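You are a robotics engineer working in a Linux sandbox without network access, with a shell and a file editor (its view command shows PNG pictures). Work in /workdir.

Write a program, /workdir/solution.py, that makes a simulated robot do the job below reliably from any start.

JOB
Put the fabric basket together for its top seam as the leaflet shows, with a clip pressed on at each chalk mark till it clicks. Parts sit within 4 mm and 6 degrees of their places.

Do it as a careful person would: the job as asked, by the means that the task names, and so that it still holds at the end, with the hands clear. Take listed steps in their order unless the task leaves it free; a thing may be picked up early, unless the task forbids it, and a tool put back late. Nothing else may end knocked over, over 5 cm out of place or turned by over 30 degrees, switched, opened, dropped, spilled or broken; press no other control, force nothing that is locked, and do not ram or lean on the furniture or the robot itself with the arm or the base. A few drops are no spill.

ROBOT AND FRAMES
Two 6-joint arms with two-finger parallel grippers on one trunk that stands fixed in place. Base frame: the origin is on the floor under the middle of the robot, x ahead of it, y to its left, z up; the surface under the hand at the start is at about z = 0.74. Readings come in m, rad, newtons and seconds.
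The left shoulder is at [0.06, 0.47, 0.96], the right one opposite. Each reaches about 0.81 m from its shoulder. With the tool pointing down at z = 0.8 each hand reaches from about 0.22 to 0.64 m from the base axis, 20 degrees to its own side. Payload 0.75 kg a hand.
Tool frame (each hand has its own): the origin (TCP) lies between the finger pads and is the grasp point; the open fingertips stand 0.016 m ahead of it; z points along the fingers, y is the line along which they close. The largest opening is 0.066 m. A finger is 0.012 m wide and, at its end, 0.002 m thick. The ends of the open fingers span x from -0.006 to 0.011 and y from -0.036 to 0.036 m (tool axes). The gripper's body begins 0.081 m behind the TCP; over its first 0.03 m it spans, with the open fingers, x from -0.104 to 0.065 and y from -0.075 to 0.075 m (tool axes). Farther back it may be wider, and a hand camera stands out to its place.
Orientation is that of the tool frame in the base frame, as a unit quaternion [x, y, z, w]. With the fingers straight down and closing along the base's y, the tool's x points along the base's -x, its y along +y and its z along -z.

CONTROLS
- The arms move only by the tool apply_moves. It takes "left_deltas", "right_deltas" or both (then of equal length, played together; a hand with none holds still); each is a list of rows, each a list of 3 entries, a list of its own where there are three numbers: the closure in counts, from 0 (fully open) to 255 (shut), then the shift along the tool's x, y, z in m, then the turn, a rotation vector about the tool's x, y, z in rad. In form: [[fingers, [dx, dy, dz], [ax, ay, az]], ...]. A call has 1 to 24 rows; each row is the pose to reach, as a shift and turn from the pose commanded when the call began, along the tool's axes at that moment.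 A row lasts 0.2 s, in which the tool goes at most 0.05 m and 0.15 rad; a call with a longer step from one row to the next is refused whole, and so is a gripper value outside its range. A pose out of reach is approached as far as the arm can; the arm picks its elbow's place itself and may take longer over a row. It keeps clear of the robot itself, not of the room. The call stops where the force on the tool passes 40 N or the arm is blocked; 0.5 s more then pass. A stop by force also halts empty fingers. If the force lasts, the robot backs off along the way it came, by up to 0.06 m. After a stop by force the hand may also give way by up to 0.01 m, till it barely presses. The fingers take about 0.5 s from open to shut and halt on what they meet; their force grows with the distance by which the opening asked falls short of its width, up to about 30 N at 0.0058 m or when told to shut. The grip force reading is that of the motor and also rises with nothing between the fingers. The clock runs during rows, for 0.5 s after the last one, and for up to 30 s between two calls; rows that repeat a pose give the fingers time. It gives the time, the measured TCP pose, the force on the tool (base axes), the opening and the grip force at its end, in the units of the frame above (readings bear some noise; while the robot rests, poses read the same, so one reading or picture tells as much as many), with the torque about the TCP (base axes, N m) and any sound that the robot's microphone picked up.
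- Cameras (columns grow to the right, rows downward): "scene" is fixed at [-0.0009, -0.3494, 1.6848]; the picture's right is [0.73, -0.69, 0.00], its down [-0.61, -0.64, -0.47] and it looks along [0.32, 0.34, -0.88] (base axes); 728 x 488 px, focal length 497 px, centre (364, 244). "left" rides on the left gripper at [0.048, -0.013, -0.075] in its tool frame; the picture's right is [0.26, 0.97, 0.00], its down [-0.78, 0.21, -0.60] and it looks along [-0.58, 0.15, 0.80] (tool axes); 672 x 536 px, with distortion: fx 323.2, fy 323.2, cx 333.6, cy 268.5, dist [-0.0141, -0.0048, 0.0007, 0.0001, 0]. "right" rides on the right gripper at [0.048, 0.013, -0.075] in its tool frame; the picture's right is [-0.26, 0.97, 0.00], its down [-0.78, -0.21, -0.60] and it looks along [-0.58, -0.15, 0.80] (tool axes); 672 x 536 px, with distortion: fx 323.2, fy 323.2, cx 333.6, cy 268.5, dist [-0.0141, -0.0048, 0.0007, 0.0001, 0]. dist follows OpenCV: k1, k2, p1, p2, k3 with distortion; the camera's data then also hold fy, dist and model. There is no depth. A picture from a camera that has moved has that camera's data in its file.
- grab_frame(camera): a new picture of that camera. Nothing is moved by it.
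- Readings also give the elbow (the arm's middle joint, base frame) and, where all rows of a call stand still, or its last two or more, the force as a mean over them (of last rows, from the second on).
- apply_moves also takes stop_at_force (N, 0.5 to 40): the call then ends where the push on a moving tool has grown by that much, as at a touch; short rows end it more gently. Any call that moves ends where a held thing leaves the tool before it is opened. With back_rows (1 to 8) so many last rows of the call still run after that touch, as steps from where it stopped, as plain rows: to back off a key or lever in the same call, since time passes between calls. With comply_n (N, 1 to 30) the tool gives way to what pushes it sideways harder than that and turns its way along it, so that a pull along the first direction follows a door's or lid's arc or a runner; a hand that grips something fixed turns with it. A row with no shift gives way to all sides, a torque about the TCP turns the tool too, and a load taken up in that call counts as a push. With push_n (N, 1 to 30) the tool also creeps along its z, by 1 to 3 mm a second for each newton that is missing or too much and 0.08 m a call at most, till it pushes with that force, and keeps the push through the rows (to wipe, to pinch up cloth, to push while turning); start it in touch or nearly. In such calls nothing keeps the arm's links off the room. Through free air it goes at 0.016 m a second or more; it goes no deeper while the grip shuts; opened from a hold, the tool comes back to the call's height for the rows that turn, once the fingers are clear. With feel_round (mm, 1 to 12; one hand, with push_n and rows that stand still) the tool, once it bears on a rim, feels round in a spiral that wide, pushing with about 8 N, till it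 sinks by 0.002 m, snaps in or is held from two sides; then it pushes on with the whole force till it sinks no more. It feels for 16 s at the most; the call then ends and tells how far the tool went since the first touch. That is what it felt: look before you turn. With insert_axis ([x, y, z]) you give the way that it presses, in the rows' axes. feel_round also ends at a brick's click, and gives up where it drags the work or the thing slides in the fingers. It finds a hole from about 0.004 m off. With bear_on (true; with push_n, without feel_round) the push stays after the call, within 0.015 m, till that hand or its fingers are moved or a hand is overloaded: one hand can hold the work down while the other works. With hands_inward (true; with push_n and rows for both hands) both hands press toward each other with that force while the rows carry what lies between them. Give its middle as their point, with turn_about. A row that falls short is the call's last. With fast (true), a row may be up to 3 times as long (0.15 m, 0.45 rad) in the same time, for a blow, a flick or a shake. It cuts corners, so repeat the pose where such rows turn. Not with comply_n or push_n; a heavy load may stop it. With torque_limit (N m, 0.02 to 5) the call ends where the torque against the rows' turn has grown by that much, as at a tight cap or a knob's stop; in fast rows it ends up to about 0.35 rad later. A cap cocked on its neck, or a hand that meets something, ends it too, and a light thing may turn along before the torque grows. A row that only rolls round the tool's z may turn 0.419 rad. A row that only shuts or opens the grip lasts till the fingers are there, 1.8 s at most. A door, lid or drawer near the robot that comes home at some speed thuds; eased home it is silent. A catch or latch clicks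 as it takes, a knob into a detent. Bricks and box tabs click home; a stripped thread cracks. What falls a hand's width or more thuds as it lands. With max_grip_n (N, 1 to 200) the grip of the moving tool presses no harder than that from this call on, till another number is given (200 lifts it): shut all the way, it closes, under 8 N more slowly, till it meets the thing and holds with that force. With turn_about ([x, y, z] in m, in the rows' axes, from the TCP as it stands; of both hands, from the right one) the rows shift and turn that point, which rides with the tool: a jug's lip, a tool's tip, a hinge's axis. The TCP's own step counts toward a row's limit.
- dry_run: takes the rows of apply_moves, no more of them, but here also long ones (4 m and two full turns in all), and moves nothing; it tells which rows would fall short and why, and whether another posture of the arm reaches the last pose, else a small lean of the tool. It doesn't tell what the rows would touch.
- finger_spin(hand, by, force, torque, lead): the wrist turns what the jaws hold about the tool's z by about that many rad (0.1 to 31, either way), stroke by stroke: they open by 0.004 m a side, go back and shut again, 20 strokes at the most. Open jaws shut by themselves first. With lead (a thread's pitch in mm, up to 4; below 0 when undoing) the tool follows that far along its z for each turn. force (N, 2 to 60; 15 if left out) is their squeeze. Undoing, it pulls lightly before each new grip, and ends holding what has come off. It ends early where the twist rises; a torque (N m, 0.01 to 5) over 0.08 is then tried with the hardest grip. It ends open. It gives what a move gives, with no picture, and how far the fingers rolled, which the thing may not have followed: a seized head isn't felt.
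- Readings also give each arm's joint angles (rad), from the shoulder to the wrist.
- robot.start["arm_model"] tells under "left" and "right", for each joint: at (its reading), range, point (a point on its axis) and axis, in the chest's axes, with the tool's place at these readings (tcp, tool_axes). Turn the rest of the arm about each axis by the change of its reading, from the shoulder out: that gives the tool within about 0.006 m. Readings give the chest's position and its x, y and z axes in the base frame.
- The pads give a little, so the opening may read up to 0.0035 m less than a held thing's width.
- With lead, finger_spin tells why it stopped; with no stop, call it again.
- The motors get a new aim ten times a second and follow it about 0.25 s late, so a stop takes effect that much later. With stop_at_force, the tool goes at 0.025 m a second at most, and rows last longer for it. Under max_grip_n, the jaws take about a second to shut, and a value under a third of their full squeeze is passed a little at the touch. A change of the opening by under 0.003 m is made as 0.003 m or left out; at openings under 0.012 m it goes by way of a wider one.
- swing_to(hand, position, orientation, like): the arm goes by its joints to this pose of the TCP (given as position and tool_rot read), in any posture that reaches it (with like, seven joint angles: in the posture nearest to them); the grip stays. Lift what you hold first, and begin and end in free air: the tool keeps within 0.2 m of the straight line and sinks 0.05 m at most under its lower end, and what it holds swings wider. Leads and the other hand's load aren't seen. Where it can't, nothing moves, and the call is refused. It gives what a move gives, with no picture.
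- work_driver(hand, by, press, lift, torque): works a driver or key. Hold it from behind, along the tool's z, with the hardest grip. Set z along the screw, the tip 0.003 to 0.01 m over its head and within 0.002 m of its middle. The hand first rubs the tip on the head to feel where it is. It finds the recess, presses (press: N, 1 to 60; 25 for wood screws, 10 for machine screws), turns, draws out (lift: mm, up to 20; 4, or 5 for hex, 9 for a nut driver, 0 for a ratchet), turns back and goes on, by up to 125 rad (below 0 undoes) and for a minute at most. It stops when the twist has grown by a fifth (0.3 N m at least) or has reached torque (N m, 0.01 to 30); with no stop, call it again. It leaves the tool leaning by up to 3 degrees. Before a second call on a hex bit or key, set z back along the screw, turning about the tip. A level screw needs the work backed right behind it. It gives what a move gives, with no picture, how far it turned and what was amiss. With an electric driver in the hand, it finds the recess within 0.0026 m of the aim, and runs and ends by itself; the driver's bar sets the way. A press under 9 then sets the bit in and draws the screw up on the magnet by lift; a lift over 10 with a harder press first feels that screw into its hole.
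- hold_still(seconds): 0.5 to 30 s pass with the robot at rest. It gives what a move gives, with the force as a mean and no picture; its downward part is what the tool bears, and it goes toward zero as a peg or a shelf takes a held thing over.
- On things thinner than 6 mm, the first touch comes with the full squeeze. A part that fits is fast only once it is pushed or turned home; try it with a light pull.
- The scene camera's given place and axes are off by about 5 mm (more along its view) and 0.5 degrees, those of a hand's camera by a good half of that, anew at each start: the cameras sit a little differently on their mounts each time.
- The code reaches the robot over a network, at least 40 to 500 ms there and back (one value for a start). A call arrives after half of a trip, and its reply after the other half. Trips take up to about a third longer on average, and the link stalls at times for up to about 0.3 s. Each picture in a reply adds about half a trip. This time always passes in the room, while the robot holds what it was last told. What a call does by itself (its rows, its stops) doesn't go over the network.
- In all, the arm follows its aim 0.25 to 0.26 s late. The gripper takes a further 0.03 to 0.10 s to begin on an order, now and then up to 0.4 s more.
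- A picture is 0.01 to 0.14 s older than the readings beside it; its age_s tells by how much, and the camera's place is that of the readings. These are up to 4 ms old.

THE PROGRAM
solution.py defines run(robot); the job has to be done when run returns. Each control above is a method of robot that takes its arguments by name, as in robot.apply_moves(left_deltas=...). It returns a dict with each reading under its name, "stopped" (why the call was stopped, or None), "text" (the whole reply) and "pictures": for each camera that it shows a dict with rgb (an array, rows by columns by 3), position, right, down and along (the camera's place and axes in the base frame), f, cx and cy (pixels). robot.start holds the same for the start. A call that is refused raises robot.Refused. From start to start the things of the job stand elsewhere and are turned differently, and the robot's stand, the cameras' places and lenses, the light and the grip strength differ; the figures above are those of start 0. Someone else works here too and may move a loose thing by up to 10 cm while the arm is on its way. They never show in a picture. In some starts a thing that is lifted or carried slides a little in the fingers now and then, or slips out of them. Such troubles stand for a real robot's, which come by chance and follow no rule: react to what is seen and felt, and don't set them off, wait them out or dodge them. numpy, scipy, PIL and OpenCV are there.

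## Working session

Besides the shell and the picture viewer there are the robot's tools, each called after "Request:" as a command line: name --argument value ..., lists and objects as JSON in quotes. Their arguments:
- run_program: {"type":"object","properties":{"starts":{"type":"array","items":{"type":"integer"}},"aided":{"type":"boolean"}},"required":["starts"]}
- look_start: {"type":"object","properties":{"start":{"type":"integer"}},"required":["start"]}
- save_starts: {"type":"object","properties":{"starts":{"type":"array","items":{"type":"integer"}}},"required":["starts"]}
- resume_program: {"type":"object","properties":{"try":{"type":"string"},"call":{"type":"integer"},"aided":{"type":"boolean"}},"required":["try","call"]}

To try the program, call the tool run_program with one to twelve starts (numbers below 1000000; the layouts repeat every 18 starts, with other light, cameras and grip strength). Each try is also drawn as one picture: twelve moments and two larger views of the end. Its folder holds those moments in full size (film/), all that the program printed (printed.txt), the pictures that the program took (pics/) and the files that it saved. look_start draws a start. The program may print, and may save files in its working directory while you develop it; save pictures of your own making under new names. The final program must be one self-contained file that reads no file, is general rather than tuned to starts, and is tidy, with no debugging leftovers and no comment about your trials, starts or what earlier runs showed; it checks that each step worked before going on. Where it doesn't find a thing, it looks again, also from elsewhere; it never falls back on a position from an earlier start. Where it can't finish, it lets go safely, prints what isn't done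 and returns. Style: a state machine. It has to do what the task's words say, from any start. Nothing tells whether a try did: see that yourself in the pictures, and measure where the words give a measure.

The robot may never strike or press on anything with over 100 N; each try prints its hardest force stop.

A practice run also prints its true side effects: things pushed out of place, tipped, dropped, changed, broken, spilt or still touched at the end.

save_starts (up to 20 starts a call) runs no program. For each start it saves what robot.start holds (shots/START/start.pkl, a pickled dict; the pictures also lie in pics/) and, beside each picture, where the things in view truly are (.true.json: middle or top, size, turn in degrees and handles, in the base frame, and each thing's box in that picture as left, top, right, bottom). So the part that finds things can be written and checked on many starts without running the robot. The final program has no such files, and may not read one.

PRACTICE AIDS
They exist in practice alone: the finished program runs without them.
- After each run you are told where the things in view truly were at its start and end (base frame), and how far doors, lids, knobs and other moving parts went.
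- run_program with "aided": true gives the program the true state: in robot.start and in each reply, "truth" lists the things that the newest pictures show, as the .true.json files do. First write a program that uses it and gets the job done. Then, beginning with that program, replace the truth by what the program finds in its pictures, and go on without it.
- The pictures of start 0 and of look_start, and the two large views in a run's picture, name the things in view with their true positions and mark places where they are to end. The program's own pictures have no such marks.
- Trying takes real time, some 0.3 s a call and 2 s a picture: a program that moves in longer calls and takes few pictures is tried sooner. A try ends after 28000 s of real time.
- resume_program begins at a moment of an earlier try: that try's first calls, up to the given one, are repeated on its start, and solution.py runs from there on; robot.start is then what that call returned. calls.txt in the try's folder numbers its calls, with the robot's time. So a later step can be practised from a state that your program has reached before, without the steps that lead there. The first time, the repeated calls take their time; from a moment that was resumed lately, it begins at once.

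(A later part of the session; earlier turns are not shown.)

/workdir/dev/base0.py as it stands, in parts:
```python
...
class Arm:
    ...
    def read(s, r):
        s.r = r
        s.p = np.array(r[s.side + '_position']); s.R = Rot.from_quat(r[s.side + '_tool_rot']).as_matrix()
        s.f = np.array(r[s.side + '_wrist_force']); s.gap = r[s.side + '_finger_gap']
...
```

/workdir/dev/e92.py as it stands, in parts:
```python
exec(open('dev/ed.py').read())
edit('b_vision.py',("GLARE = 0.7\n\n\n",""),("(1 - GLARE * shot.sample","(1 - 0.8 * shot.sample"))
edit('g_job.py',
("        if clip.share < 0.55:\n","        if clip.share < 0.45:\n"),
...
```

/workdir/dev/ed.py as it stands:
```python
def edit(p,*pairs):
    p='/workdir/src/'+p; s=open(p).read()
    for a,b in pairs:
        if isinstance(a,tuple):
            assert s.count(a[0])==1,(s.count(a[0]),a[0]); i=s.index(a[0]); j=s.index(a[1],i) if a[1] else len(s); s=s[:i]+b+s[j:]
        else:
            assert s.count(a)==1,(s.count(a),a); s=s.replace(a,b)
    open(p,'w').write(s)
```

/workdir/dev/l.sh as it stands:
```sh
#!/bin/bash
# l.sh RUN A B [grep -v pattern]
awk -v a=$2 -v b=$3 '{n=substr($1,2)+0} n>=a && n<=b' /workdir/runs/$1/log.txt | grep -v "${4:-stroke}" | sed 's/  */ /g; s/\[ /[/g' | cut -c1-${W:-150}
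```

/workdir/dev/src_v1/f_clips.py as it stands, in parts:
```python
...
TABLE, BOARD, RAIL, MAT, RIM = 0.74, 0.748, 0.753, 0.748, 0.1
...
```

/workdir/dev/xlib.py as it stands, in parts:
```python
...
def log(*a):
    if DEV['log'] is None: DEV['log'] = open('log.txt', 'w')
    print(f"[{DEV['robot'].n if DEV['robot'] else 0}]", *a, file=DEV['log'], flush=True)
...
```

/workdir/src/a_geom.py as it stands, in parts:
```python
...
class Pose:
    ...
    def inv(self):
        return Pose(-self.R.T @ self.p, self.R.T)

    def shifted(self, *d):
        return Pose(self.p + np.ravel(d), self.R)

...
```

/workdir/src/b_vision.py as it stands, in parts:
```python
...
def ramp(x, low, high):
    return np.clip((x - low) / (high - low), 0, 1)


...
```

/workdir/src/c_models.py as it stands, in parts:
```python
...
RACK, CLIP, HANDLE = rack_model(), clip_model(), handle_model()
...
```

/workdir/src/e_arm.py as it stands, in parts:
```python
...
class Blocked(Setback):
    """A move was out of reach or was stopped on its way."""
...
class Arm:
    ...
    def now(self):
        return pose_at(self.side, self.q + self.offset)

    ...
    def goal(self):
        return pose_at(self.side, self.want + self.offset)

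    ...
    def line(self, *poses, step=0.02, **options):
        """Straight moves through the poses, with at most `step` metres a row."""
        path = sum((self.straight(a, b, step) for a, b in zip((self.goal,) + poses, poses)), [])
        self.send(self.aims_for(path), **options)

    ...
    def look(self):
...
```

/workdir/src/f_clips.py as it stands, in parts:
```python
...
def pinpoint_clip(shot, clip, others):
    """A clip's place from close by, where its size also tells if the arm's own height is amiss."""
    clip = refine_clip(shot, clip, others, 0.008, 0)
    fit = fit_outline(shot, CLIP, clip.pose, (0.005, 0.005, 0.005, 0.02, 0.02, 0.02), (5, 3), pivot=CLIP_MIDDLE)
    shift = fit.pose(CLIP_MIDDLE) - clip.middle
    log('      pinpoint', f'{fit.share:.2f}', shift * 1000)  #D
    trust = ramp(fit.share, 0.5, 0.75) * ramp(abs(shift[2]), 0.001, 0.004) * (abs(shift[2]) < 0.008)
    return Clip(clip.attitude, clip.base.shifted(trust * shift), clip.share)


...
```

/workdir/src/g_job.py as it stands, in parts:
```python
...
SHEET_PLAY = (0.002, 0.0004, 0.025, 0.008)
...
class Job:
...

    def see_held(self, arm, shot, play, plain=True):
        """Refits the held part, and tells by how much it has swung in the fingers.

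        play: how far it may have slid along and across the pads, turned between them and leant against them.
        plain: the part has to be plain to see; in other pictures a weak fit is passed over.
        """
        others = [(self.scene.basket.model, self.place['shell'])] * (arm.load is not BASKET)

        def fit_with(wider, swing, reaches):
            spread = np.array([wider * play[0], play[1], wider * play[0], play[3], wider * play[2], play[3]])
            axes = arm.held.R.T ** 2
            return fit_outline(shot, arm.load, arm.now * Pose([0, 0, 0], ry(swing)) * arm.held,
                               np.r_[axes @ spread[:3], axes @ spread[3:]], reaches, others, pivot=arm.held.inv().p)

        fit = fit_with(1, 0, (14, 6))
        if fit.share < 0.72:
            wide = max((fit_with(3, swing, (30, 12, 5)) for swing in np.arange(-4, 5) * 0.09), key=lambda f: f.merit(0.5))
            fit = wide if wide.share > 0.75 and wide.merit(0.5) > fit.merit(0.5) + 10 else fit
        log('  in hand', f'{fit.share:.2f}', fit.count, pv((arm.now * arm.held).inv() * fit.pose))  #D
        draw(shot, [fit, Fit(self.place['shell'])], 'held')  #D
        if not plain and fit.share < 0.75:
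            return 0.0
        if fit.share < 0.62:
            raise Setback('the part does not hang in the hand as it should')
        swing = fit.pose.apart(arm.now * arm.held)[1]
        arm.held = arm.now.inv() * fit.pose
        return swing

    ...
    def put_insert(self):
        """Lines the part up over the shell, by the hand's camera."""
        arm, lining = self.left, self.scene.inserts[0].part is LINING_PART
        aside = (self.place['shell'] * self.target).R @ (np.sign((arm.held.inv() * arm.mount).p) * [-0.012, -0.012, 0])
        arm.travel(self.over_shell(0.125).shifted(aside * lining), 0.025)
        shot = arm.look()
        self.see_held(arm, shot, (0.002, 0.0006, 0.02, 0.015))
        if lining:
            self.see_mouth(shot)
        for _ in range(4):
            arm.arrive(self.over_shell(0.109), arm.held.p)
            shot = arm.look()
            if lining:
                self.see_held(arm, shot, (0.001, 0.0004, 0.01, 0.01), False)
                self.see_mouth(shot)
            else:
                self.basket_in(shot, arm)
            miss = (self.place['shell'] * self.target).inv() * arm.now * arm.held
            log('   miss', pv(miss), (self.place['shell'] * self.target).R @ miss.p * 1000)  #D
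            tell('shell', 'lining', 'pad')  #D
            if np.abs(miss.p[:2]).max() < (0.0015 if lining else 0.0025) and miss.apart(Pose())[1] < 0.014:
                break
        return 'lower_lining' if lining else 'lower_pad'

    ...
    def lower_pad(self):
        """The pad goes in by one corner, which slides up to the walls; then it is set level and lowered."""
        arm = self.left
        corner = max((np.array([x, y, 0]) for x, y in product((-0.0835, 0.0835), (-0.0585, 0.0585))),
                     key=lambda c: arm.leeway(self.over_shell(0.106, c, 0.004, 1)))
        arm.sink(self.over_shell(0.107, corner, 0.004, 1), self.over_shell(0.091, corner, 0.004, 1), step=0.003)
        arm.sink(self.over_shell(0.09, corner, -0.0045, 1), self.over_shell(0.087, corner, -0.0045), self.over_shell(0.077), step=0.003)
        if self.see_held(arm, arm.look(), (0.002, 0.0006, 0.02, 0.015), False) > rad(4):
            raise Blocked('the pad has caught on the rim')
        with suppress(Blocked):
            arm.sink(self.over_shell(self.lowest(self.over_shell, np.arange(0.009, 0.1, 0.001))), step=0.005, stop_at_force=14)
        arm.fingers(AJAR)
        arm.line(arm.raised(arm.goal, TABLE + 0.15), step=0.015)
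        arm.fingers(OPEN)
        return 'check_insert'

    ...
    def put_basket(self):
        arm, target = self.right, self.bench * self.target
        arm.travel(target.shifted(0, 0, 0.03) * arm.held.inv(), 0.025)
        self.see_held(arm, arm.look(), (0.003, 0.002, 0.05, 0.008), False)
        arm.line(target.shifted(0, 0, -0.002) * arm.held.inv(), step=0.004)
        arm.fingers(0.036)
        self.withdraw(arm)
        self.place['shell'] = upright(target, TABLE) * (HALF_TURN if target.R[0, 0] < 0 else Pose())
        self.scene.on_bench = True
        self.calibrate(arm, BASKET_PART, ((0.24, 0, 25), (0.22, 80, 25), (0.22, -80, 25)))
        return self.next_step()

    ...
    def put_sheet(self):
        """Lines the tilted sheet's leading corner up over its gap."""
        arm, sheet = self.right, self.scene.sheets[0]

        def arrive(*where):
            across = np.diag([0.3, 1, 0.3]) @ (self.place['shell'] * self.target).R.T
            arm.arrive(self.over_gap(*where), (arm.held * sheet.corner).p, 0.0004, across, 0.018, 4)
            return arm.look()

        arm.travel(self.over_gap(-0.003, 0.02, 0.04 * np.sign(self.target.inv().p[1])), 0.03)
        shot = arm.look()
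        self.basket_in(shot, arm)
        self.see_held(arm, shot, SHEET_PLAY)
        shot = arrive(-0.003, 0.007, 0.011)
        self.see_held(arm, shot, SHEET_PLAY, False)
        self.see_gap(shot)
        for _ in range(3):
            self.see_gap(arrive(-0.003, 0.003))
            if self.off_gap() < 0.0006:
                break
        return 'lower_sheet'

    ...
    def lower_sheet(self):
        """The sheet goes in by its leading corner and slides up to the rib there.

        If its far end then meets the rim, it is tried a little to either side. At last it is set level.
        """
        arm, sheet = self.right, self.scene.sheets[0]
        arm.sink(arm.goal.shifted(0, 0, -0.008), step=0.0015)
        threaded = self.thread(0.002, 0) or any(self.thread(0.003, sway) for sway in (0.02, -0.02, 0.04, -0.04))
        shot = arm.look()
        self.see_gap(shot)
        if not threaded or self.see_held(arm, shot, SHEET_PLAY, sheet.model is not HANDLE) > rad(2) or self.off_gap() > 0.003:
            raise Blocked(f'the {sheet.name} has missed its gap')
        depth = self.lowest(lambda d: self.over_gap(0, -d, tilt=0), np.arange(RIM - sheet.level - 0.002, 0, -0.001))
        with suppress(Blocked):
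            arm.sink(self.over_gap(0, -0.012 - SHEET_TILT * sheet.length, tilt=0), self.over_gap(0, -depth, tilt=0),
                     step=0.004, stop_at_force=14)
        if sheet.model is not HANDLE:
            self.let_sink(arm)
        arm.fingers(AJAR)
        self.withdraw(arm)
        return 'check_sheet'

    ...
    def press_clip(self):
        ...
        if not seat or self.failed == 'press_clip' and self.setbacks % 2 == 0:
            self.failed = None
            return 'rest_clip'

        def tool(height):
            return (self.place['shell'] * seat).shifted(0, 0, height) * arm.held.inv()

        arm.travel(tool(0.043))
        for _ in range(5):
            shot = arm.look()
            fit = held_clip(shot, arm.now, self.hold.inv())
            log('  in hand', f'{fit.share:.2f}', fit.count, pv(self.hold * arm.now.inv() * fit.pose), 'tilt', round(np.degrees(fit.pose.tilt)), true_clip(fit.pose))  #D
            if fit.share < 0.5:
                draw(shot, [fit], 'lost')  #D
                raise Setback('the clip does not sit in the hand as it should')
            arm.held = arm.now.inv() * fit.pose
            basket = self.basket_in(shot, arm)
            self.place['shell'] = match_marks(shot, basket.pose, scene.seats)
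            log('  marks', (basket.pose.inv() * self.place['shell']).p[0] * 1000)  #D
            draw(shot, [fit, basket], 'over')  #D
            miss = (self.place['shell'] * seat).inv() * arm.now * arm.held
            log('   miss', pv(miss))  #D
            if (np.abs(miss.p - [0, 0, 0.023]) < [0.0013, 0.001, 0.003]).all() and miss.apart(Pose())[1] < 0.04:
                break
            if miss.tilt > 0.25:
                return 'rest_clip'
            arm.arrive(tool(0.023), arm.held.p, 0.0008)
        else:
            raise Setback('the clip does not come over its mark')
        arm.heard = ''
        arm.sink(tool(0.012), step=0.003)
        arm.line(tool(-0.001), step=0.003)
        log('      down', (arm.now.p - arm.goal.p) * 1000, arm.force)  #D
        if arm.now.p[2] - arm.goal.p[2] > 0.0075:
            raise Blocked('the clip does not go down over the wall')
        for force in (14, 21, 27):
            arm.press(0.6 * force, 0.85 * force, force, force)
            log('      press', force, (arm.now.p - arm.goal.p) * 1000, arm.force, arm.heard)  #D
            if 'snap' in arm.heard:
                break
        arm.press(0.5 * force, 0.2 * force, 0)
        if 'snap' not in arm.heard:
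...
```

```bash
cd /workdir && cat > dev/t101.py <<'EOF'
import re,glob,os,numpy as np
def nums(l): return [np.array(x.replace(',',' ').split(),float) for x in re.findall(r'\[([-\d\.\se,]+)\]',l)]
rows=[]
for run in sorted(glob.glob('/workdir/runs/04[1234]_start*')):
    cur=None; R=[]
    for l in open(run+'/log.txt'):
        m=re.match(r'\[(\d+)\]\s+clip (upright|on its side|on a leg|on its head)',l)
        if m: cur=dict(att=m.group(2),at=nums(l)[1],run=os.path.basename(run),call=m.group(1)); R.append(cur)
        if cur is None: continue
        if 'pinpoint' in l: cur['share']=float(l.split()[2]); cur['dz']=nums(l)[1][2]
        if re.match(r'\[\d+\]\s+before \[',l): cur['used']=nums(l)[1][2]-cur['at'][2]; cur['ov']=float(l.split()[-1])
        if 'grasp' in l: cur['gz']=nums(l)[3][2]; cur['gap']=float(l.split()[-1])*1000
        if 'in hand' in l and 'true' in l: cur['true']=nums(l)[-1][2]
        if 'SETBACK' in l: cur['sb']=l.split(': ')[-1].strip()[:25]
    med=np.median([c['true'] for c in R if 'true' in c and abs(c['true'])<12] or [0])
    for c in R:
        if 'true' in c: c['true']-=med
    rows+=[c for c in R if 'dz' in c]
print(len(rows))
for c in sorted(rows,key=lambda c:c['dz']):
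    if abs(c['dz'])>2.6: print(c['run'][:3],c['run'][9:],c['call'],c['att'][-7:],c['at'][:2].round(),'sh %.2f dz %.1f used %.1f ov %.2f'%(c['share'],c['dz'],c['used'],c['ov']),'gap',c.get('gap'),'true',c.get('true'),c.get('sb',''))
EOF
python3 dev/t101.py
```

```text
515
041 73 664 upright [ 297. -470.] sh 0.46 dz -8.8 used 0.0 ov 0.78 gap 10.8 true -23.0 
044 1104 666 n a leg [439.  53.] sh 0.99 dz -5.8 used -5.8 ov 0.77 gap 13.100000000000001 true None 
044 1085 587 upright [339. -37.] sh 0.65 dz -5.8 used -3.4 ov 0.82 gap 10.9 true 4.0 the clip has not clicked
042 96 484 n a leg [375. -13.] sh 0.89 dz -5.6 used -5.6 ov 0.77 gap 13.2 true None 
044 1104 573 upright [505. -36.] sh 1.00 dz -5.4 used -5.4 ov 0.87 gap 10.8 true 3.0 
044 1104 471 n a leg [372. -15.] sh 0.89 dz -5.3 used -5.3 ov 0.76 gap 13.100000000000001 true None 
044 1104 546 n a leg [371. -14.] sh 0.99 dz -5.1 used -5.1 ov 0.81 gap 13.100000000000001 true None 
042 92 335 upright [ 313. -422.] sh 0.94 dz -5.0 used -5.0 ov 0.86 gap 14.7 true None the grip has missed
042 96 577 n a leg [436. -10.] sh 0.91 dz -5.0 used -5.0 ov 0.90 gap 13.299999999999999 true None 
042 98 393 upright [348. -14.] sh 0.60 dz -4.9 used -1.9 ov 0.82 gap 10.8 true -23.0 
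044 1104 620 n a leg [464. -13.] sh 0.79 dz -4.9 used -4.9 ov 0.84 gap 13.100000000000001 true None 
042 96 600 n a leg [378. -12.] sh 1.00 dz -4.9 used -4.9 ov 0.83 gap 13.100000000000001 true None 
043 1209 565 upright [354.  47.] sh 0.72 dz -4.8 used -4.2 ov 0.85 gap 10.7 true 2.0 
044 2139 582 upright [406. -14.] sh 0.71 dz -4.6 used -3.8 ov 0.79 gap 15.0 true None the grip has missed
044 1104 524 n a leg [421. -12.] sh 0.85 dz -4.6 used -4.6 ov 0.90 gap 13.299999999999999 true None 
041 55 597 upright [347. -25.] sh 0.92 dz -4.5 used -4.5 ov 0.87 gap 11.1 true 4.0 
042 96 621 upright [404. -13.] sh 0.93 dz -4.5 used -4.5 ov 0.85 gap 10.9 true 2.0 
042 93 630 upright [401.  11.] sh 0.53 dz -4.5 used -0.5 ov 0.81 gap 10.6 true 0.5 
044 2076 627 upright [505. -36.] sh 0.61 dz -4.3 used -1.9 ov 0.84 gap 10.8 true 1.0 
043 1085 553 upright [403.  18.] sh 0.73 dz -4.2 used -3.8 ov 0.85 gap 15.0 true None the grip has missed
041 59 590 upright [402.   6.] sh 0.79 dz -4.2 used -4.2 ov 0.84 gap 14.9 true None the grip has missed
044 2121 500 ts head [338. -29.] sh 0.58 dz -4.1 used -1.4 ov 0.82 gap 15.299999999999999 true None 
041 59 544 n a leg [415. -31.] sh 0.82 dz -4.1 used -4.1 ov 0.90 gap 13.2 true None 
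042 96 697 upright [428. -12.] sh 0.92 dz -4.0 used -4.0 ov 0.84 gap 10.9 true 2.0 
042 97 339 upright [ 308. -396.] sh 0.80 dz -4.0 used -3.9 ov 0.85 gap 10.9 true -98.0 
044 2076 656 upright [377. -13.] sh 0.87 dz -4.0 used -3.9 ov 0.81 gap 10.9 true 0.0 
041 55 543 upright [348. -24.] sh 0.90 dz -3.9 used -3.8 ov 0.85 gap 11.1 true 3.0 the clip does not come ov
044 2003 514 n a leg [414. -32.] sh 0.94 dz -3.8 used -3.5 ov 0.92 gap 13.299999999999999 true None 
043 1046 355 upright [ 316. -421.] sh 0.96 dz -3.7 used -3.2 ov 0.87 gap 13.4 true None 
044 1085 515 n a leg [415. -32.] sh 0.72 dz -3.6 used -2.8 ov 0.90 gap 13.299999999999999 true None 
044 2076 559 n a leg [419. -13.] sh 0.83 dz -3.5 used -3.0 ov 0.90 gap 13.0 true None 
043 1209 542 ts side [376. -22.] sh 0.67 dz -3.3 used -1.8 ov 0.78 gap 15.4 true None 
042 111 540 upright [351.  41.] sh 0.85 dz -3.3 used -2.5 ov 0.88 gap 10.9 true 0.0 
043 1167 519 upright [ 229. -135.] sh 0.77 dz -3.2 used -2.4 ov 0.86 gap 11.0 true 2.0 
043 1148 464 n a leg [350. -72.] sh 0.83 dz -3.2 used -2.3 ov 0.84 gap 12.8 true None 
042 111 499 ts side [426. -37.] sh 0.76 dz -3.1 used -2.2 ov 0.87 gap 15.5 true None 
043 1167 547 ts head [339. -30.] sh 0.62 dz -3.1 used -1.0 ov 0.71 gap 15.5 true None 
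044 2121 476 upright [ 229. -133.] sh 0.81 dz -3.1 used -2.2 ov 0.83 gap 11.0 true 2.0 
042 96 504 upright [379.  17.] sh 0.80 dz -3.1 used -2.2 ov 0.85 gap 10.8 true 0.0 
043 1209 522 ts side [426. -38.] sh 0.77 dz -3.1 used -2.1 ov 0.88 gap 15.4 true None 
044 2076 582 n a leg [324. -84.] sh 0.72 dz -3.1 used -1.9 ov 0.75 gap 12.9 true None 
043 1167 633 upright [400. -17.] sh 0.52 dz -3.0 used -0.2 ov 0.82 gap 11.0 true -2.0 
043 1128 549 n a leg [274.  16.] sh 0.70 dz -3.0 used -1.6 ov 0.73 gap 13.0 true None 
041 59 634 upright [401.   6.] sh 0.81 dz -3.0 used -2.0 ov 0.83 gap 10.8 true 3.0 
042 111 519 ts side [374. -19.] sh 0.76 dz -3.0 used -2.0 ov 0.82 gap 15.5 true None 
044 1104 452 n a leg [ 334. -170.] sh 0.95 dz -3.0 used -1.9 ov 0.89 gap 13.299999999999999 true None 
044 2121 586 upright [403. -17.] sh 0.92 dz -3.0 used -1.9 ov 0.85 gap 11.0 true 1.0 
042 98 371 ts side [ 278. -423.] sh 0.69 dz -2.9 used -1.4 ov 0.85 gap 15.4 true None 
042 105 504 ts head [351. -18.] sh 0.65 dz -2.9 used -1.1 ov 0.73 gap 15.4 true None 
043 1186 507 upright [ 276. -334.] sh 0.87 dz -2.9 used -1.8 ov 0.85 gap 11.0 true 0.0 
042 93 532 upright [349.  45.] sh 0.78 dz -2.8 used -1.7 ov 0.84 gap 10.6 true 0.5 
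044 2102 459 n a leg [354. -72.] sh 0.82 dz -2.8 used -1.7 ov 0.84 gap 12.8 true None 
044 2139 471 upright [ 228. -133.] sh 0.78 dz -2.8 used -1.6 ov 0.85 gap 11.0 true 2.0 
042 103 407 ts side [ 345. -430.] sh 0.79 dz -2.8 used -1.6 ov 0.82 gap 15.4 true None 
043 1046 611 upright [ 323. -127.] sh 0.87 dz -2.8 used -1.6 ov 0.85 gap 10.9 true 0.0 
043 1186 651 n a leg [380. -43.] sh 0.90 dz -2.7 used -1.6 ov 0.90 gap 13.299999999999999 true None 
044 1104 687 upright [399.  17.] sh 0.90 dz -2.7 used -1.5 ov 0.82 gap 10.8 true -1.0 
042 103 536 n a leg [ 279. -303.] sh 0.81 dz -2.7 used -1.5 ov 0.92 gap 13.4 true None 
044 1008 571 n a leg [335.   4.] sh 0.78 dz -2.6 used -1.4 ov 0.85 gap 12.9 true None 
043 1128 500 upright [434. -71.] sh 0.76 dz 2.7 used 1.5 ov 0.83 gap 11.2 true -3.0 
041 75 354 upright [ 324. -274.] sh 0.78 dz 2.8 used 1.7 ov 0.84 gap 11.0 true -24.0 
042 107 367 upright [ 407. -340.] sh 0.80 dz 2.9 used 1.8 ov 0.83 gap 11.0 true -4.0 
042 97 497 upright [ 359. -124.] sh 0.74 dz 3.2 used 2.2 ov 0.85 gap 10.9 true -1.0 
043 1085 487 upright [ 412. -150.] sh 0.81 dz 3.4 used 2.7 ov 0.84 gap 10.9 true -2.0 
043 1186 694 upright [378. -63.] sh 0.62 dz 3.4 used 1.3 ov 0.85 gap 10.8 true -1.0 
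042 111 418 upright [ 317. -196.] sh 0.77 dz 3.5 used 2.9 ov 0.80 gap 10.9 true -3.0 
043 1148 420 upright [ 401. -291.] sh 0.66 dz 3.8 used 2.2 ov 0.82 gap 11.0 true -1.0 
042 97 443 upright [ 276. -209.] sh 0.88 dz 5.6 used 5.6 ov 0.84 gap 10.9 true -4.0 
044 2003 368 upright [ 406. -343.] sh 0.68 dz 6.7 used 4.9 ov 0.80 gap 10.9 true 3.0 
```

```bash
cd /workdir && W=150 dev/l.sh 044_start2102 520 546 "match\|TRUE\|marks" | head -50; echo; W=150 dev/l.sh 044_start2084 155 171 "match\|TRUE" ; echo; W=150 dev/l.sh 044_start2139 280 296 "match\|TRUE"
```

```text
[520] grasp [4.38 0. 41.18] rot [0. -175. -0.] [-0.07 -0.1 -0.34] rot [-0.15 -0.12 -0.06] 0.0108
[521] STATE press_clip t=972
[523] in hand 0.89 55 [-0.51 0.09 -0. ] rot [0.25 -0. -0.02] tilt 0 true 0 [3. -2. 1.]
[523] basket 0.85 58 [-2.13 -4.38 -0.73] rot [0.09 -0.03 -0.28]
[523] miss [1.26 3.85 43.13] rot [-0.09 -0.06 -0.07]
[524] stroke [0.76 0.06 0.17] [1.88 3.03 1.64]
[525] in hand 0.88 52 [-0.54 0.01 -0.01] rot [0.25 -0. 0.02] tilt 0 true 0 [3. -2. 0.]
[525] basket 0.66 73 [0.43 -0.28 -0.33] rot [0.16 -0.09 -0.3 ]
[525] miss [-1.45 -0.03 22.29] rot [-0.17 -0.11 0.25]
[526] stroke [0.37 -0.81 0.36] [-2.55 2.1 3.94]
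[527] stroke [-0.06 0.95 -0.36] [1.26 0.01 1.72]
[528] stroke [-1.09 0.56 0.14] [1.53 5.99 3.75]
[529] in hand 0.88 53 [-0.52 0.06 -0. ] rot [0.27 -0. -0. ] tilt 0 true 0 [3. -1. 1.]
[529] basket 0.74 74 [-0.75 0.68 -0.04] rot [0.07 -0.16 0.54]
[529] miss [2.64 -0.7 22.67] rot [0.02 -0.27 -0.78]
[530] stroke [-0.31 0.66 -0.3 ] [0.93 0.67 1.48]
[531] in hand 0.88 53 [-0.51 -0.01 -0.01] rot [0.19 -0. 0.01] tilt 0 true 0 [2. -1. 1.]
[531] basket 0.72 81 [0.92 -0.75 -0.49] rot [0.04 -0.08 -0.72]
[531] miss [-1.49 -0.8 23.88] rot [-0.11 -0.12 0.65]
[532] stroke [-0.16 0.05 -0.46] [2.89 2. 6.62]
[533] in hand 0.88 54 [-0.52 0.07 -0. ] rot [0.27 0. -0. ] tilt 0 true 0 [3. -1. 0.]
[533] basket 0.77 97 [-0.85 0.28 -0.22] rot [0.01 -0.16 0.54]
[533] miss [1.8 0.3 23.63] rot [-0.05 -0.03 -0.94]
[534] stroke [0.87 -0.51 -0.09] [-1.8 0.62 0.53]
[535] stroke [-0.54 0.65 -0.5 ] [2.08 0.53 -1.68]
[536] stroke [0.48 0.56 0.27] [2.2 0.53 0.35]
[536] SETBACK in press_clip: the clip does not come over its mark
[536] STATE recover t=998
[537] STATE press_clip t=999
[539] in hand 0.89 51 [-0.5 -0.04 -0.02] rot [0.23 -0. 0.01] tilt 0 true 0 [3. -2. 0.]
[539] basket 0.82 102 [0.69 0.35 -0.76] rot [0.09 0.07 -0.11]
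[539] miss [-1.23 -0.24 42.62] rot [0.01 -0.39 0.12]
[540] stroke [0.99 0.93 -0.01] [2.17 4.76 -1.71]
[541] stroke [-1.33 -0.26 0.52] [-1.58 2.85 4.48]
[542] stroke [0.27 -0.98 0.45] [2.4 0.72 4.28]
[543] in hand 0.88 50 [-0.51 0.02 -0. ] rot [0.14 -0. -0.01] tilt 0 true 0 [4. -2. 1.]
[543] basket 0.72 90 [-0.96 0.02 -0.1 ] rot [-0.05 -0.1 0.13]
[543] miss [1.23 0.94 21.95] rot [-0.09 0.13 -0.4 ]
[544] sink [0.74 0.46 0.59] [-1.07 8.29 0.83] [0.5 -0.1 2.7]
[545] down [0.77 0.53 2.05] [-0.1 0.3 7.5]
[546] ## None snap
[546] press 14 [0.36 0.32 0.65] [-0.9 0. 20.7] snap

[156] stroke [-0.51 0.48 -0.24] [-4.02 -1.15 1.7 ]
[157] grasp [41. 0. 89.] rot [180. -0. 0.] [-2.08 1.37 -2.85] rot [-0.38 -0.56 0.06] 0.0013
[158] lifted [-1.45 0.85 -7.06] [1.8 1.4 -4. ]
[158] STATE put_sheet t=352
[161] basket 0.88 180 [0.95 -0.27 0.31] rot [-0.13 -0.15 -0.17]
[161] in hand 0.98 57 [2.18 -0.19 0.3 ] rot [-0.21 -0.23 -0.04]
[162] stroke [-0.36 -0.8 0.14] [1.97 -4.94 1.26]
[163] stroke [0.23 -0.16 0.1 ] [-3.88 1.26 1.01]
[164] in hand 0.98 58 [0.08 0.02 0.19] rot [-0.04 -0.04 -0.06]
[164] gap 0.78 208 [1. 0. 0.]
[165] stroke [-0.06 0.76 -0.12] [-0.66 -1.88 8.28]
[166] stroke [0.16 -1.12 0.39] [-4.19 -1.68 -3.83]
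[167] stroke [0.07 0.77 0.17] [0.05 4.12 -3.66]
[168] stroke [-0.04 -0.57 -0.23] [3.97 2.01 -3.53]
[169] gap 0.83 114 [0.5 0.5 0. ]
[169] miss [3.37 -0.07 -3.77]
[169] STATE lower_sheet t=373
[170] sink [1.75 1.06 3.46] [3.79 -8.25 3.72] [0.8 -0.2 9.4]
[170] SETBACK in lower_sheet: it does not go in
[170] STATE recover t=375
[171] STATE put_sheet t=377

[282] stroke [0.78 1.1 -0.15] [1.01 2.16 -0.72]
[283] stroke [-0.36 -0.21 -0.2 ] [-0.4 3.51 -0.86]
[284] grasp [16. 0. 98.44] rot [180. -0. 0.] [-1.02 0.39 -1.82] rot [0.12 -0.1 -0.12] 0.0014
[285] lifted [-1.24 1.11 -4.77] [0. 0.7 -4. ]
[285] STATE put_sheet t=537
[287] basket 0.97 208 [0.66 -1.81 -0.2 ] rot [-0.18 -0.03 0.04]
[287] in hand 0.98 64 [-0.11 -0.31 0.37] rot [-0.26 0.07 0.02]
[288] stroke [0.42 0.77 -0.34] [-2.1 5.06 1.39]
[289] stroke [-0.14 0.27 0.04] [0.92 -1. -2.55]
[290] in hand 0.89 58 [-0.82 1.13 -0.3 ] rot [0.52 0.25 -0.06]
[290] gap 0.79 190 [0. 0. 0.]
[291] stroke [-0.25 -0.89 0.01] [-0.46 -3.99 -0.54]
[292] stroke [0.2 1.03 0.16] [2.38 1.72 0.77]
[293] stroke [-0.05 0.27 -0.24] [0.93 3. -2.24]
[294] gap 0.81 119 [0.25 -0. -0. ]
[294] miss [3.07 0.27 -3.79]
[294] STATE lower_sheet t=552
[295] sink [2.2 0.18 4.68] [-1.45 -14.32 3.52] [0. -0.4 14. ]
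[295] SETBACK in lower_sheet: it does not go in
[295] STATE recover t=554
```

```bash
cd /workdir && cat > dev/e93.py <<'EOF'
exec(open('dev/ed.py').read())
edit('f_clips.py',
("    trust = ramp(fit.share, 0.5, 0.75) * ramp(abs(shift[2]), 0.001, 0.004) * (abs(shift[2]) < 0.008)\n",
 "    trust = 0.45 * ramp(fit.share, 0.5, 0.85) * (abs(shift[2]) < 0.008)\n"))
edit('g_job.py',
("    def see_held(self, arm, shot, play, plain=True):","    def see_held(self, arm, shot, play, need=0.0):"),
("        plain: the part has to be plain to see; in other pictures a weak fit is passed over.\n",
 "        need: a fit under this share is passed over; without it, the part has to be plain to see.\n"),
("        if not plain and fit.share < 0.75:\n","        if fit.share < need:\n"),
("(0.001, 0.0004, 0.01, 0.01), False)","(0.001, 0.0004, 0.01, 0.01), 0.75)"),
("(0.002, 0.0006, 0.02, 0.015), False)","(0.002, 0.0006, 0.02, 0.015), 0.75)"),
("self.see_held(arm, shot, SHEET_PLAY, False)","self.see_held(arm, shot, SHEET_PLAY, 0.75)"),
("SHEET_PLAY, sheet.model is not HANDLE)","SHEET_PLAY, 0.75 * (sheet.model is HANDLE))"),
("""(0.003, 0.002, 0.05, 0.008), False)
        arm.line(target.shifted(0, 0, -0.002) * arm.held.inv(), step=0.004)
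""","""(0.003, 0.002, 0.05, 0.008), 0.9)
        with suppress(Blocked):
            arm.line(target.shifted(0, 0, -0.002) * arm.held.inv(), step=0.003, stop_at_force=14)
        log('      down', ((arm.now * arm.held).p - target.p) * 1000, arm.force)  #D
        if not arm.holding or (arm.now * arm.held).p[2] > TABLE + 0.015:
            raise Blocked('the basket is not set down')
"""),
("""        for _ in range(5):
            shot = arm.look()
            fit = held_clip""","""        for slack in (1, 1, 1.2, 1.4, 1.6):
            shot = arm.look()
            fit = held_clip"""),
("< [0.0013, 0.001, 0.003]).all()","< slack * np.array([0.0013, 0.001, 0.003])).all()"),
("""        arm.line(tool(-0.001), step=0.003)
        log('      down', (arm.now.p - arm.goal.p) * 1000, arm.force)  #D
""","""        for depth in (0.001, 0.003, 0.005):
            arm.line(tool(-depth), step=0.003)
            log('      down', (arm.now.p - arm.goal.p) * 1000, arm.force)  #D
            if arm.force[2] > 4.5:
                break
"""))
EOF
python3 dev/e93.py; grep -h -B1 "press 14" runs/04[234]_start*/log.txt | grep " down " | sed 's/.*\] \[//; s/\]//' | awk '{print int($3/2)*2}' | sort -n | uniq -c | tr '\n' ';'; echo; grep -H "## " runs/0[34]*_start*/log.txt | grep -v "snap\|changed by as much" | sed 's/runs.//; s/.log.txt//; s/  */ /g' | cut -c1-170 | tail -40
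```

```text
      4 2;      1 12;      2 14;
030_start6:[505] ## stopped in row 12 (right hand): the held thing left the tool; the commanded pose is now the measured one pop, thud, thud
030_start6:[508] ## stopped in row 11 (right hand): the force on the tool passed its limit at 64 N (the readings are from after the stop); the commanded pose is now the m
030_start6:[521] ## stopped in row 16 (right hand): the force on the tool passed its limit at 57 N (the readings are from after the stop); the commanded pose is now the m
031_start36:[31] ## stopped in row 5 (left hand): the held thing left the tool; the commanded pose is now the measured one None
033_start37:[382] ## stopped in row 8 (right hand): the force on the tool passed its limit at 40 N (the readings are from after the stop); the commanded pose is now the m
033_start41:[210] ## None thud, thud
033_start53:[392] ## stopped in row 8 (right hand): the force on the tool passed its limit at 42 N (the readings are from after the stop); the commanded pose is now the m
038_start55:[349] ## None thud
038_start60:[441] ## stopped in row 8 (right hand): the force on the tool passed its limit at 42 N (the readings are from after the stop); the commanded pose is now the m
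043_start1209:[60] ## stopped in row 5 (left hand): the held thing left the tool; the commanded pose is now the measured one None
044_start1008:[106] ## stopped in row 11 (right hand): the force on the tool passed its limit at 47 N (the readings are from after the stop); the commanded pose is now th
044_start1008:[111] ## stopped in row 9 (right hand): the force on the tool passed its limit at 47 N (the readings are from after the stop); the commanded pose is now the
044_start2102:[131] ## stopped in row 11 (right hand): the force on the tool passed its limit at 48 N (the readings are from after the stop); the commanded pose is now th
```

```bash
cd /workdir && grep -h -B2 "press 14" runs/04[234]_start*/log.txt | grep " down " | sed 's/.*\] \[//; s/\]//' | awk '{print int($3/2)*2}' | sort -n | uniq -c | tr '\n' ';'; echo; grep -H "left the tool" runs/*_start*/log.txt | grep "##" | sed 's/runs.//; s/.log.txt//; s/  */ /g' | cut -c1-120; grep -H "thud" runs/*_start*/log.txt | sed 's/runs.//; s/.log.txt//; s/  */ /g' | cut -c1-60; W=150 dev/l.sh 033_start41 196 216 "match\|TRUE\|stroke"; W=150 dev/l.sh 038_start55 340 352 "match\|TRUE\|stroke"; ls -d runs/0[2-4]*_start* | wc -l
```

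```text
     20 2;     32 4;     93 6;     77 8;     33 10;     13 12;      7 14;
030_start6:[505] ## stopped in row 12 (right hand): the held thing left the tool; the commanded pose is now the measured
031_start36:[31] ## stopped in row 5 (left hand): the held thing left the tool; the commanded pose is now the measured o
043_start1209:[60] ## stopped in row 5 (left hand): the held thing left the tool; the commanded pose is now the measured
030_start6:[505] ## stopped in row 12 (right hand): the held
033_start41:[210] ## None thud, thud
038_start55:[349] ## None thud
[198] STATE check_sheet t=367
[199] STATE take_sheet t=367
[202] rack 0.88 112 [-0.86 0.04 -0.89] rot [-0.05 -0.13 -0.17]
[202] sheet 0.96 72 [0.76 0.53 0.51] rot [0.04 -0.04 -0. ]
[209] grasp [-13.08 0. 55. ] rot [-177.27 0. -31.26] [1.87 1.18 -3.31] rot [-0.12 0.27 0.02] 0.0012
[210] ## None thud, thud
[210] lifted [0.66 0.03 -5.79] [4.3 0.8 -4.5]
[210] STATE put_sheet t=392
[212] basket 0.97 143 [-0.03 -3.26 -0.34] rot [-0.22 -0.11 0.19]
[212] in hand 0.97 57 [-1.14 -0.43 0.88] rot [-0.51 0.62 -0.08]
[216] in hand 0.90 53 [-0.28 0.03 0.23] rot [0.02 0.41 0.01]
[216] gap 0.81 158 [-0.5 -0.5 0. ]
[341] basket 0.04 7 [0.82 2.37 0.13] rot [-0.06 0.01 0.51]
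[341] SETBACK in put_sheet: the basket is not where it was
[341] STATE recover t=790
[342] STATE find_basket t=793
[344] locate shell 0 0.06 10 [503.67 -469.5 740.42] yaw -0.8 lean [0.17 -0.07]
[346] locate shell 1 0.05 14 [477.08 -469.71 738.9 ] yaw -0.3 lean [-0.25 -0.05]
[348] locate shell 2 0.09 24 [499.96 -450.25 739.5 ] yaw -0.4 lean [0.14 0.01]
[349] ## None thud
[350] locate shell 3 0.40 108 [410.91 -341.88 740.26] yaw 81.2 lean [-1.8 0.2]
[352] locate shell 4 0.03 7 [504.08 -480.16 740.1 ] yaw 0.4 lean [0.13 -0.23]
110
```

```bash
cd /workdir && sed -n 1,24p src/a_geom.py; sed -n 90,165p src/c_models.py; cat dev/mk.py; cat dev/names.py
```

```text
from contextlib import suppress
from functools import lru_cache
from itertools import product

import numpy as np
import cv2
from scipy.optimize import least_squares
from scipy.spatial.transform import Rotation

rad = np.radians
DOWN = np.diag([-1.0, 1.0, -1.0])
UP = np.array([0.0, 0.0, 1.0])


# ---------------------------------------------------------------- geometry

def turn(vector):
    return cv2.Rodrigues(np.asarray(vector, float))[0]


def turn_of(R):
    return Rotation.from_matrix(R).as_rotvec()


        m.block((-7, s * 6.7, 0), (7, s * 8, 3), 'green', 0.1)
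    return m.done()


SHELL, LINING, PAD = add_shell(Model()).done(), add_lining(Model()).done(), add_pad(Model()).done()
MOUTH, LINED, BASKET = mouth_model(), basket_model(False), basket_model(True)
RACK, CLIP, HANDLE = rack_model(), clip_model(), handle_model()
LONG_CARD, SHORT_CARD = card_model(154, 92), card_model(104, 58)


def obstacle(*blocks):
    m = Model().block(*blocks[0], 'solid', outline='z', spacing=1000)
    for low, high in blocks[1:]:
        m.block(low, high, 'solid', outline='')
    return m.done()


WALLS = [((-95, s * 61, 0), (95, s * 71, 100)) for s in (-1, 1)] + [((s * 86, -70, 0), (s * 95, 70, 100)) for s in (-1, 1)]
BASKET_BULK = obstacle(((-95, -70, 0), (95, 70, 11)), ((-15, -4, 0), (15, 4, 42)), *WALLS)
HANDLE_BULK = obstacle(((-52, -3, 0), (52, 3, 82)), ((-38, -3, 0), (38, 3, 104)))
CLIP_BULK, SPOT_BULK = obstacle(((-7, -8, 0), (7, 8, 33))), obstacle(((-14, -14, 0), (14, 14, 43)))
SHELL_BULK, MAT_BULK = obstacle(*WALLS), obstacle(((-260, -180, 0), (260, 180, 110)))
HAND_BULK = obstacle(((-106, -76, -230), (66, 76, 16)))
SIDE_WALL = obstacle(((-600, -700, 0), (600, -432, 800)))
PLATE = obstacle(((-400, -700, 0), (184, 700, 92))), flat(0, 0, TABLE)
STREWN_BULK = obstacle(((-200, -190, 0), (0, 230, 46)))


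def rim_pattern(points):
    """For places (mm) on the rim's level: masks of the shell, the open gap, the lining, the marks and the rim's borders."""
    x, y = np.abs(points[..., 0]), np.abs(points[..., 1])
    out = np.hypot(np.maximum(x - 88.7, 0), np.maximum(y - 63.7, 0)) + np.minimum(np.maximum(x - 88.7, y - 63.7), 0) - 3.3
    into = 4.5 - np.hypot(np.maximum(x - 84, 0), np.maximum(y - 59, 0))
    ribs = (np.abs(x - 82.5) < 4) & (np.abs(y - 65) < 1.5) | (np.abs(x - 90) < 1.5) & (np.abs(y - 57.5) < 4)
    shell, chalk = np.abs(out - 1.5) < 1.5, np.abs(np.abs(x - 42) - 21) < 1.35
    borders = [b & (side * (x - y - 25) > 0) for b in (np.abs(out - 4) < 1, np.abs(into - 3.5) < 1) for side in (-1, 1)]
    return [shell & ~chalk, (out < 0) & (into < 0) & ~ribs, (np.abs(into - 1.25) < 1.25) | ribs, shell & chalk] + borders


def match_rim(shot, basket, spot, others, half=36, reach=12):
    """Shifts the basket till the pattern of its rim around a spot explains the picture's colours best.

    half is in mm, reach in quarters of a mm. The share of the fit is that of the colours' variance.
    """
    cells = np.arange(-4 * half, 4 * half + 1) / 4
    grid = np.stack(np.meshgrid(cells, cells, [0]), -1)[:, :, 0] + 1000 * spot
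    at = shot.project(basket(grid / 1000))
    seen = cv2.erode(shot.sample(shot.uncovered(others), at), np.ones((2 * reach + 1,) * 2)) > 0.99
    masks = [(m & seen).astype(np.float32)[reach:-reach, reach:-reach] for m in rim_pattern(grid)]
    n = np.array([m.sum() + 1e-3 for m in masks])[:, None, None]
    r, g, _ = cv2.split(shot.sample(shot.rgb, at))
    explained = total = 0
    for image in (np.maximum(r, g), np.maximum(r - g, 0)):
        sums = np.array([cv2.matchTemplate(image, m, cv2.TM_CCORR) for m in masks])
        mean = sums.sum(0) ** 2 / n.sum()
        explained += (sums ** 2 / n).sum(0) - mean
        total += cv2.matchTemplate(image ** 2, sum(masks), cv2.TM_CCORR) - mean
    shifts = lattice(reach / 4000, 0.00025, (0, 1, 0), (1, 0, 0))
    shares = (explained / (total + 1)).ravel()
    best = (shares - 4000 * (shifts ** 2).sum(1)).argmax()
    return Fit(basket * Pose(shifts[best]), shares[best], int(n[:3].min() / 16))


def match_marks(shot, basket, seats):
    """Shifts the basket along its length till the chalk marks of some seats lie on pale spots of its rim."""
    shifts = np.arange(-0.009, 0.0091, 0.00025)
    marks = np.array([[(seat.p[0], np.sign(seat.p[1]) * y, RIM) for y in (0.0677, 0.0685, 0.0693)] for seat in seats])
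    along = (shifts[:, None] + [-0.003, 0.003, -0.0004, 0.0004])[..., None] * [1, 0, 0]
    pale = shot.sample(shot.colour('cool'), shot.project(basket(marks[:, :, None, None] + along)))
    nearness = np.minimum(1, 0.13 / np.linalg.norm(basket(marks[:, 0]) - shot.camera.p, axis=1))
    score = nearness @ ramp(pale[..., 2:].min(3) - pale[..., :2].max(3), 0.15, 0.7).max(1)
    best = (score * np.exp(-0.5 * (shifts / 0.008) ** 2)).argmax()
    if score[best] < 0.7:
        return basket
    peak = (score > 0.6 * score[best]) & (np.abs(shifts - shifts[best]) < 0.0025)
    return basket * Pose([shifts[peak].mean(), 0, 0])
#!/usr/bin/env python3
"""mk.py [final] | [resume RUN CALL [STATE]] [extra.py]"""
import sys, glob, re, ast
a=sys.argv[1:]; src=''.join(open(f).read() for f in sorted(glob.glob('/workdir/src/*.py')))
if a[:1]==['final']:
    src=''.join(l for l in src.splitlines(True) if not l.rstrip().endswith('#D'))
else:
    src=src.replace("    job, state = Job(robot), 'survey'\n",'')
    src+=open('/workdir/dev/xlib.py').read()
    for f in a:
        if f.endswith('.py'): src+=open(f).read()
    a=[x for x in a if not x.endswith('.py')]
    if a[:1]==['resume']:
        f=sorted(glob.glob(f'/workdir/runs/{a[1]}/c{int(a[2]):04d}_*.ck'))[0]; print(f)
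        src+=f"\nRESUME=({open(f,'rb').read()!r},{int(a[2])},{(a[3] if len(a)>3 else None)!r})\n"
ast.parse(src); open('/workdir/solution.py','w').write(src); print(src.count('\n'),'lines')
import ast, builtins, sys, symtable, re
src=open('/workdir/solution.py').read()
top=symtable.symtable(src,'s','exec'); defined={s.get_name() for s in top.get_symbols() if s.is_assigned() or s.is_imported() or s.is_namespace()}|set(dir(builtins))
def walk(t):
    for s in t.get_symbols():
        if s.is_global() and s.is_referenced() and s.get_name() not in defined: print('undefined',s.get_name(),'in',t.get_name())
    for c in t.get_children(): walk(c)
walk(top)
tree=ast.parse(src)
attrs={n.attr for n in ast.walk(tree) if isinstance(n,ast.Attribute) and isinstance(n.ctx,ast.Store)}|{n.name for n in ast.walk(tree) if isinstance(n,ast.FunctionDef)}
for n in ast.walk(tree):
    if isinstance(n,ast.Attribute) and isinstance(n.value,ast.Name) and n.value.id in('self','arm','scene','sheet','insert','shot','fit','clip') and n.attr not in attrs: print('attr?',n.value.id,n.attr,n.lineno)
for n in ast.walk(tree):
    names=[n.name] if isinstance(n,(ast.FunctionDef,ast.ClassDef)) else [n.id] if isinstance(n,ast.Name) and isinstance(n.ctx,ast.Store) and n.id.isupper() else [n.attr] if isinstance(n,ast.Attribute) and isinstance(n.ctx,ast.Store) else []
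    for k in names:
        if len(re.findall(r'\b'+k+r'\b',src))<2: print('unused',k)
```

```bash
cd /workdir && wc -l src/*.py && cat dev/mk.py && cat src/a_geom.py
```

```text
    89 src/a_geom.py
   405 src/b_vision.py
   165 src/c_models.py
   105 src/d_hand.py
   296 src/e_arm.py
   132 src/f_clips.py
   929 src/g_job.py
  2121 total
#!/usr/bin/env python3
"""mk.py [final] | [resume RUN CALL [STATE]] [extra.py]"""
import sys, glob, re, ast
a=sys.argv[1:]; src=''.join(open(f).read() for f in sorted(glob.glob('/workdir/src/*.py')))
if a[:1]==['final']:
    src=''.join(l for l in src.splitlines(True) if not l.rstrip().endswith('#D'))
else:
    src=src.replace("    job, state = Job(robot), 'survey'\n",'')
    src+=open('/workdir/dev/xlib.py').read()
    for f in a:
        if f.endswith('.py'): src+=open(f).read()
    a=[x for x in a if not x.endswith('.py')]
    if a[:1]==['resume']:
        f=sorted(glob.glob(f'/workdir/runs/{a[1]}/c{int(a[2]):04d}_*.ck'))[0]; print(f)
        src+=f"\nRESUME=({open(f,'rb').read()!r},{int(a[2])},{(a[3] if len(a)>3 else None)!r})\n"
ast.parse(src); open('/workdir/solution.py','w').write(src); print(src.count('\n'),'lines')
from contextlib import suppress
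from functools import lru_cache
from itertools import product

import numpy as np
import cv2
from scipy.optimize import least_squares
from scipy.spatial.transform import Rotation

rad = np.radians
DOWN = np.diag([-1.0, 1.0, -1.0])
UP = np.array([0.0, 0.0, 1.0])


# ---------------------------------------------------------------- geometry

def turn(vector):
    return cv2.Rodrigues(np.asarray(vector, float))[0]


def turn_of(R):
    return Rotation.from_matrix(R).as_rotvec()


def rx(a):
    return turn([a, 0, 0])


def ry(a):
    return turn([0, a, 0])


def rz(a):
    return turn([0, 0, a])


def unit(v):
    return v / (np.linalg.norm(v, axis=-1, keepdims=True) + 1e-12)


def wrap(a, period=2 * np.pi):
    return (a + period / 2) % period - period / 2


class Pose:
    """A rigid placement: position p and rotation R."""

    def __init__(self, p=(0, 0, 0), R=None):
        self.p = np.array(p, float)
        self.R = np.eye(3) if R is None else np.array(R, float)

    def __mul__(self, other):
        return Pose(self.p + self.R @ other.p, self.R @ other.R)

    def __call__(self, points):
        return np.asarray(points, float) @ self.R.T + self.p

    def inv(self):
        return Pose(-self.R.T @ self.p, self.R.T)

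    def shifted(self, *d):
        return Pose(self.p + np.ravel(d), self.R)

    def turned(self, R, about):
        """Turned by R, given in the outer axes, about an outer point."""
        return Pose(about + R @ (self.p - about), R @ self.R)

    def toward(self, other, share):
        return Pose(self.p + share * (other.p - self.p),
                    self.R @ turn(share * turn_of(self.R.T @ other.R)))

    def apart(self, other):
        return np.linalg.norm(self.p - other.p), np.linalg.norm(turn_of(self.R.T @ other.R))

    @property
    def yaw(self):
        return np.arctan2(self.R[1, 0], self.R[0, 0])

    @property
    def tilt(self):
        return np.arccos(np.clip(self.R[2, 2], -1, 1))


def flat(x, y, z, yaw=0.0):
    return Pose([x, y, z], rz(yaw))


HALF_TURN = flat(0, 0, 0, np.pi)
FLIPS = (Pose(), HALF_TURN)
```

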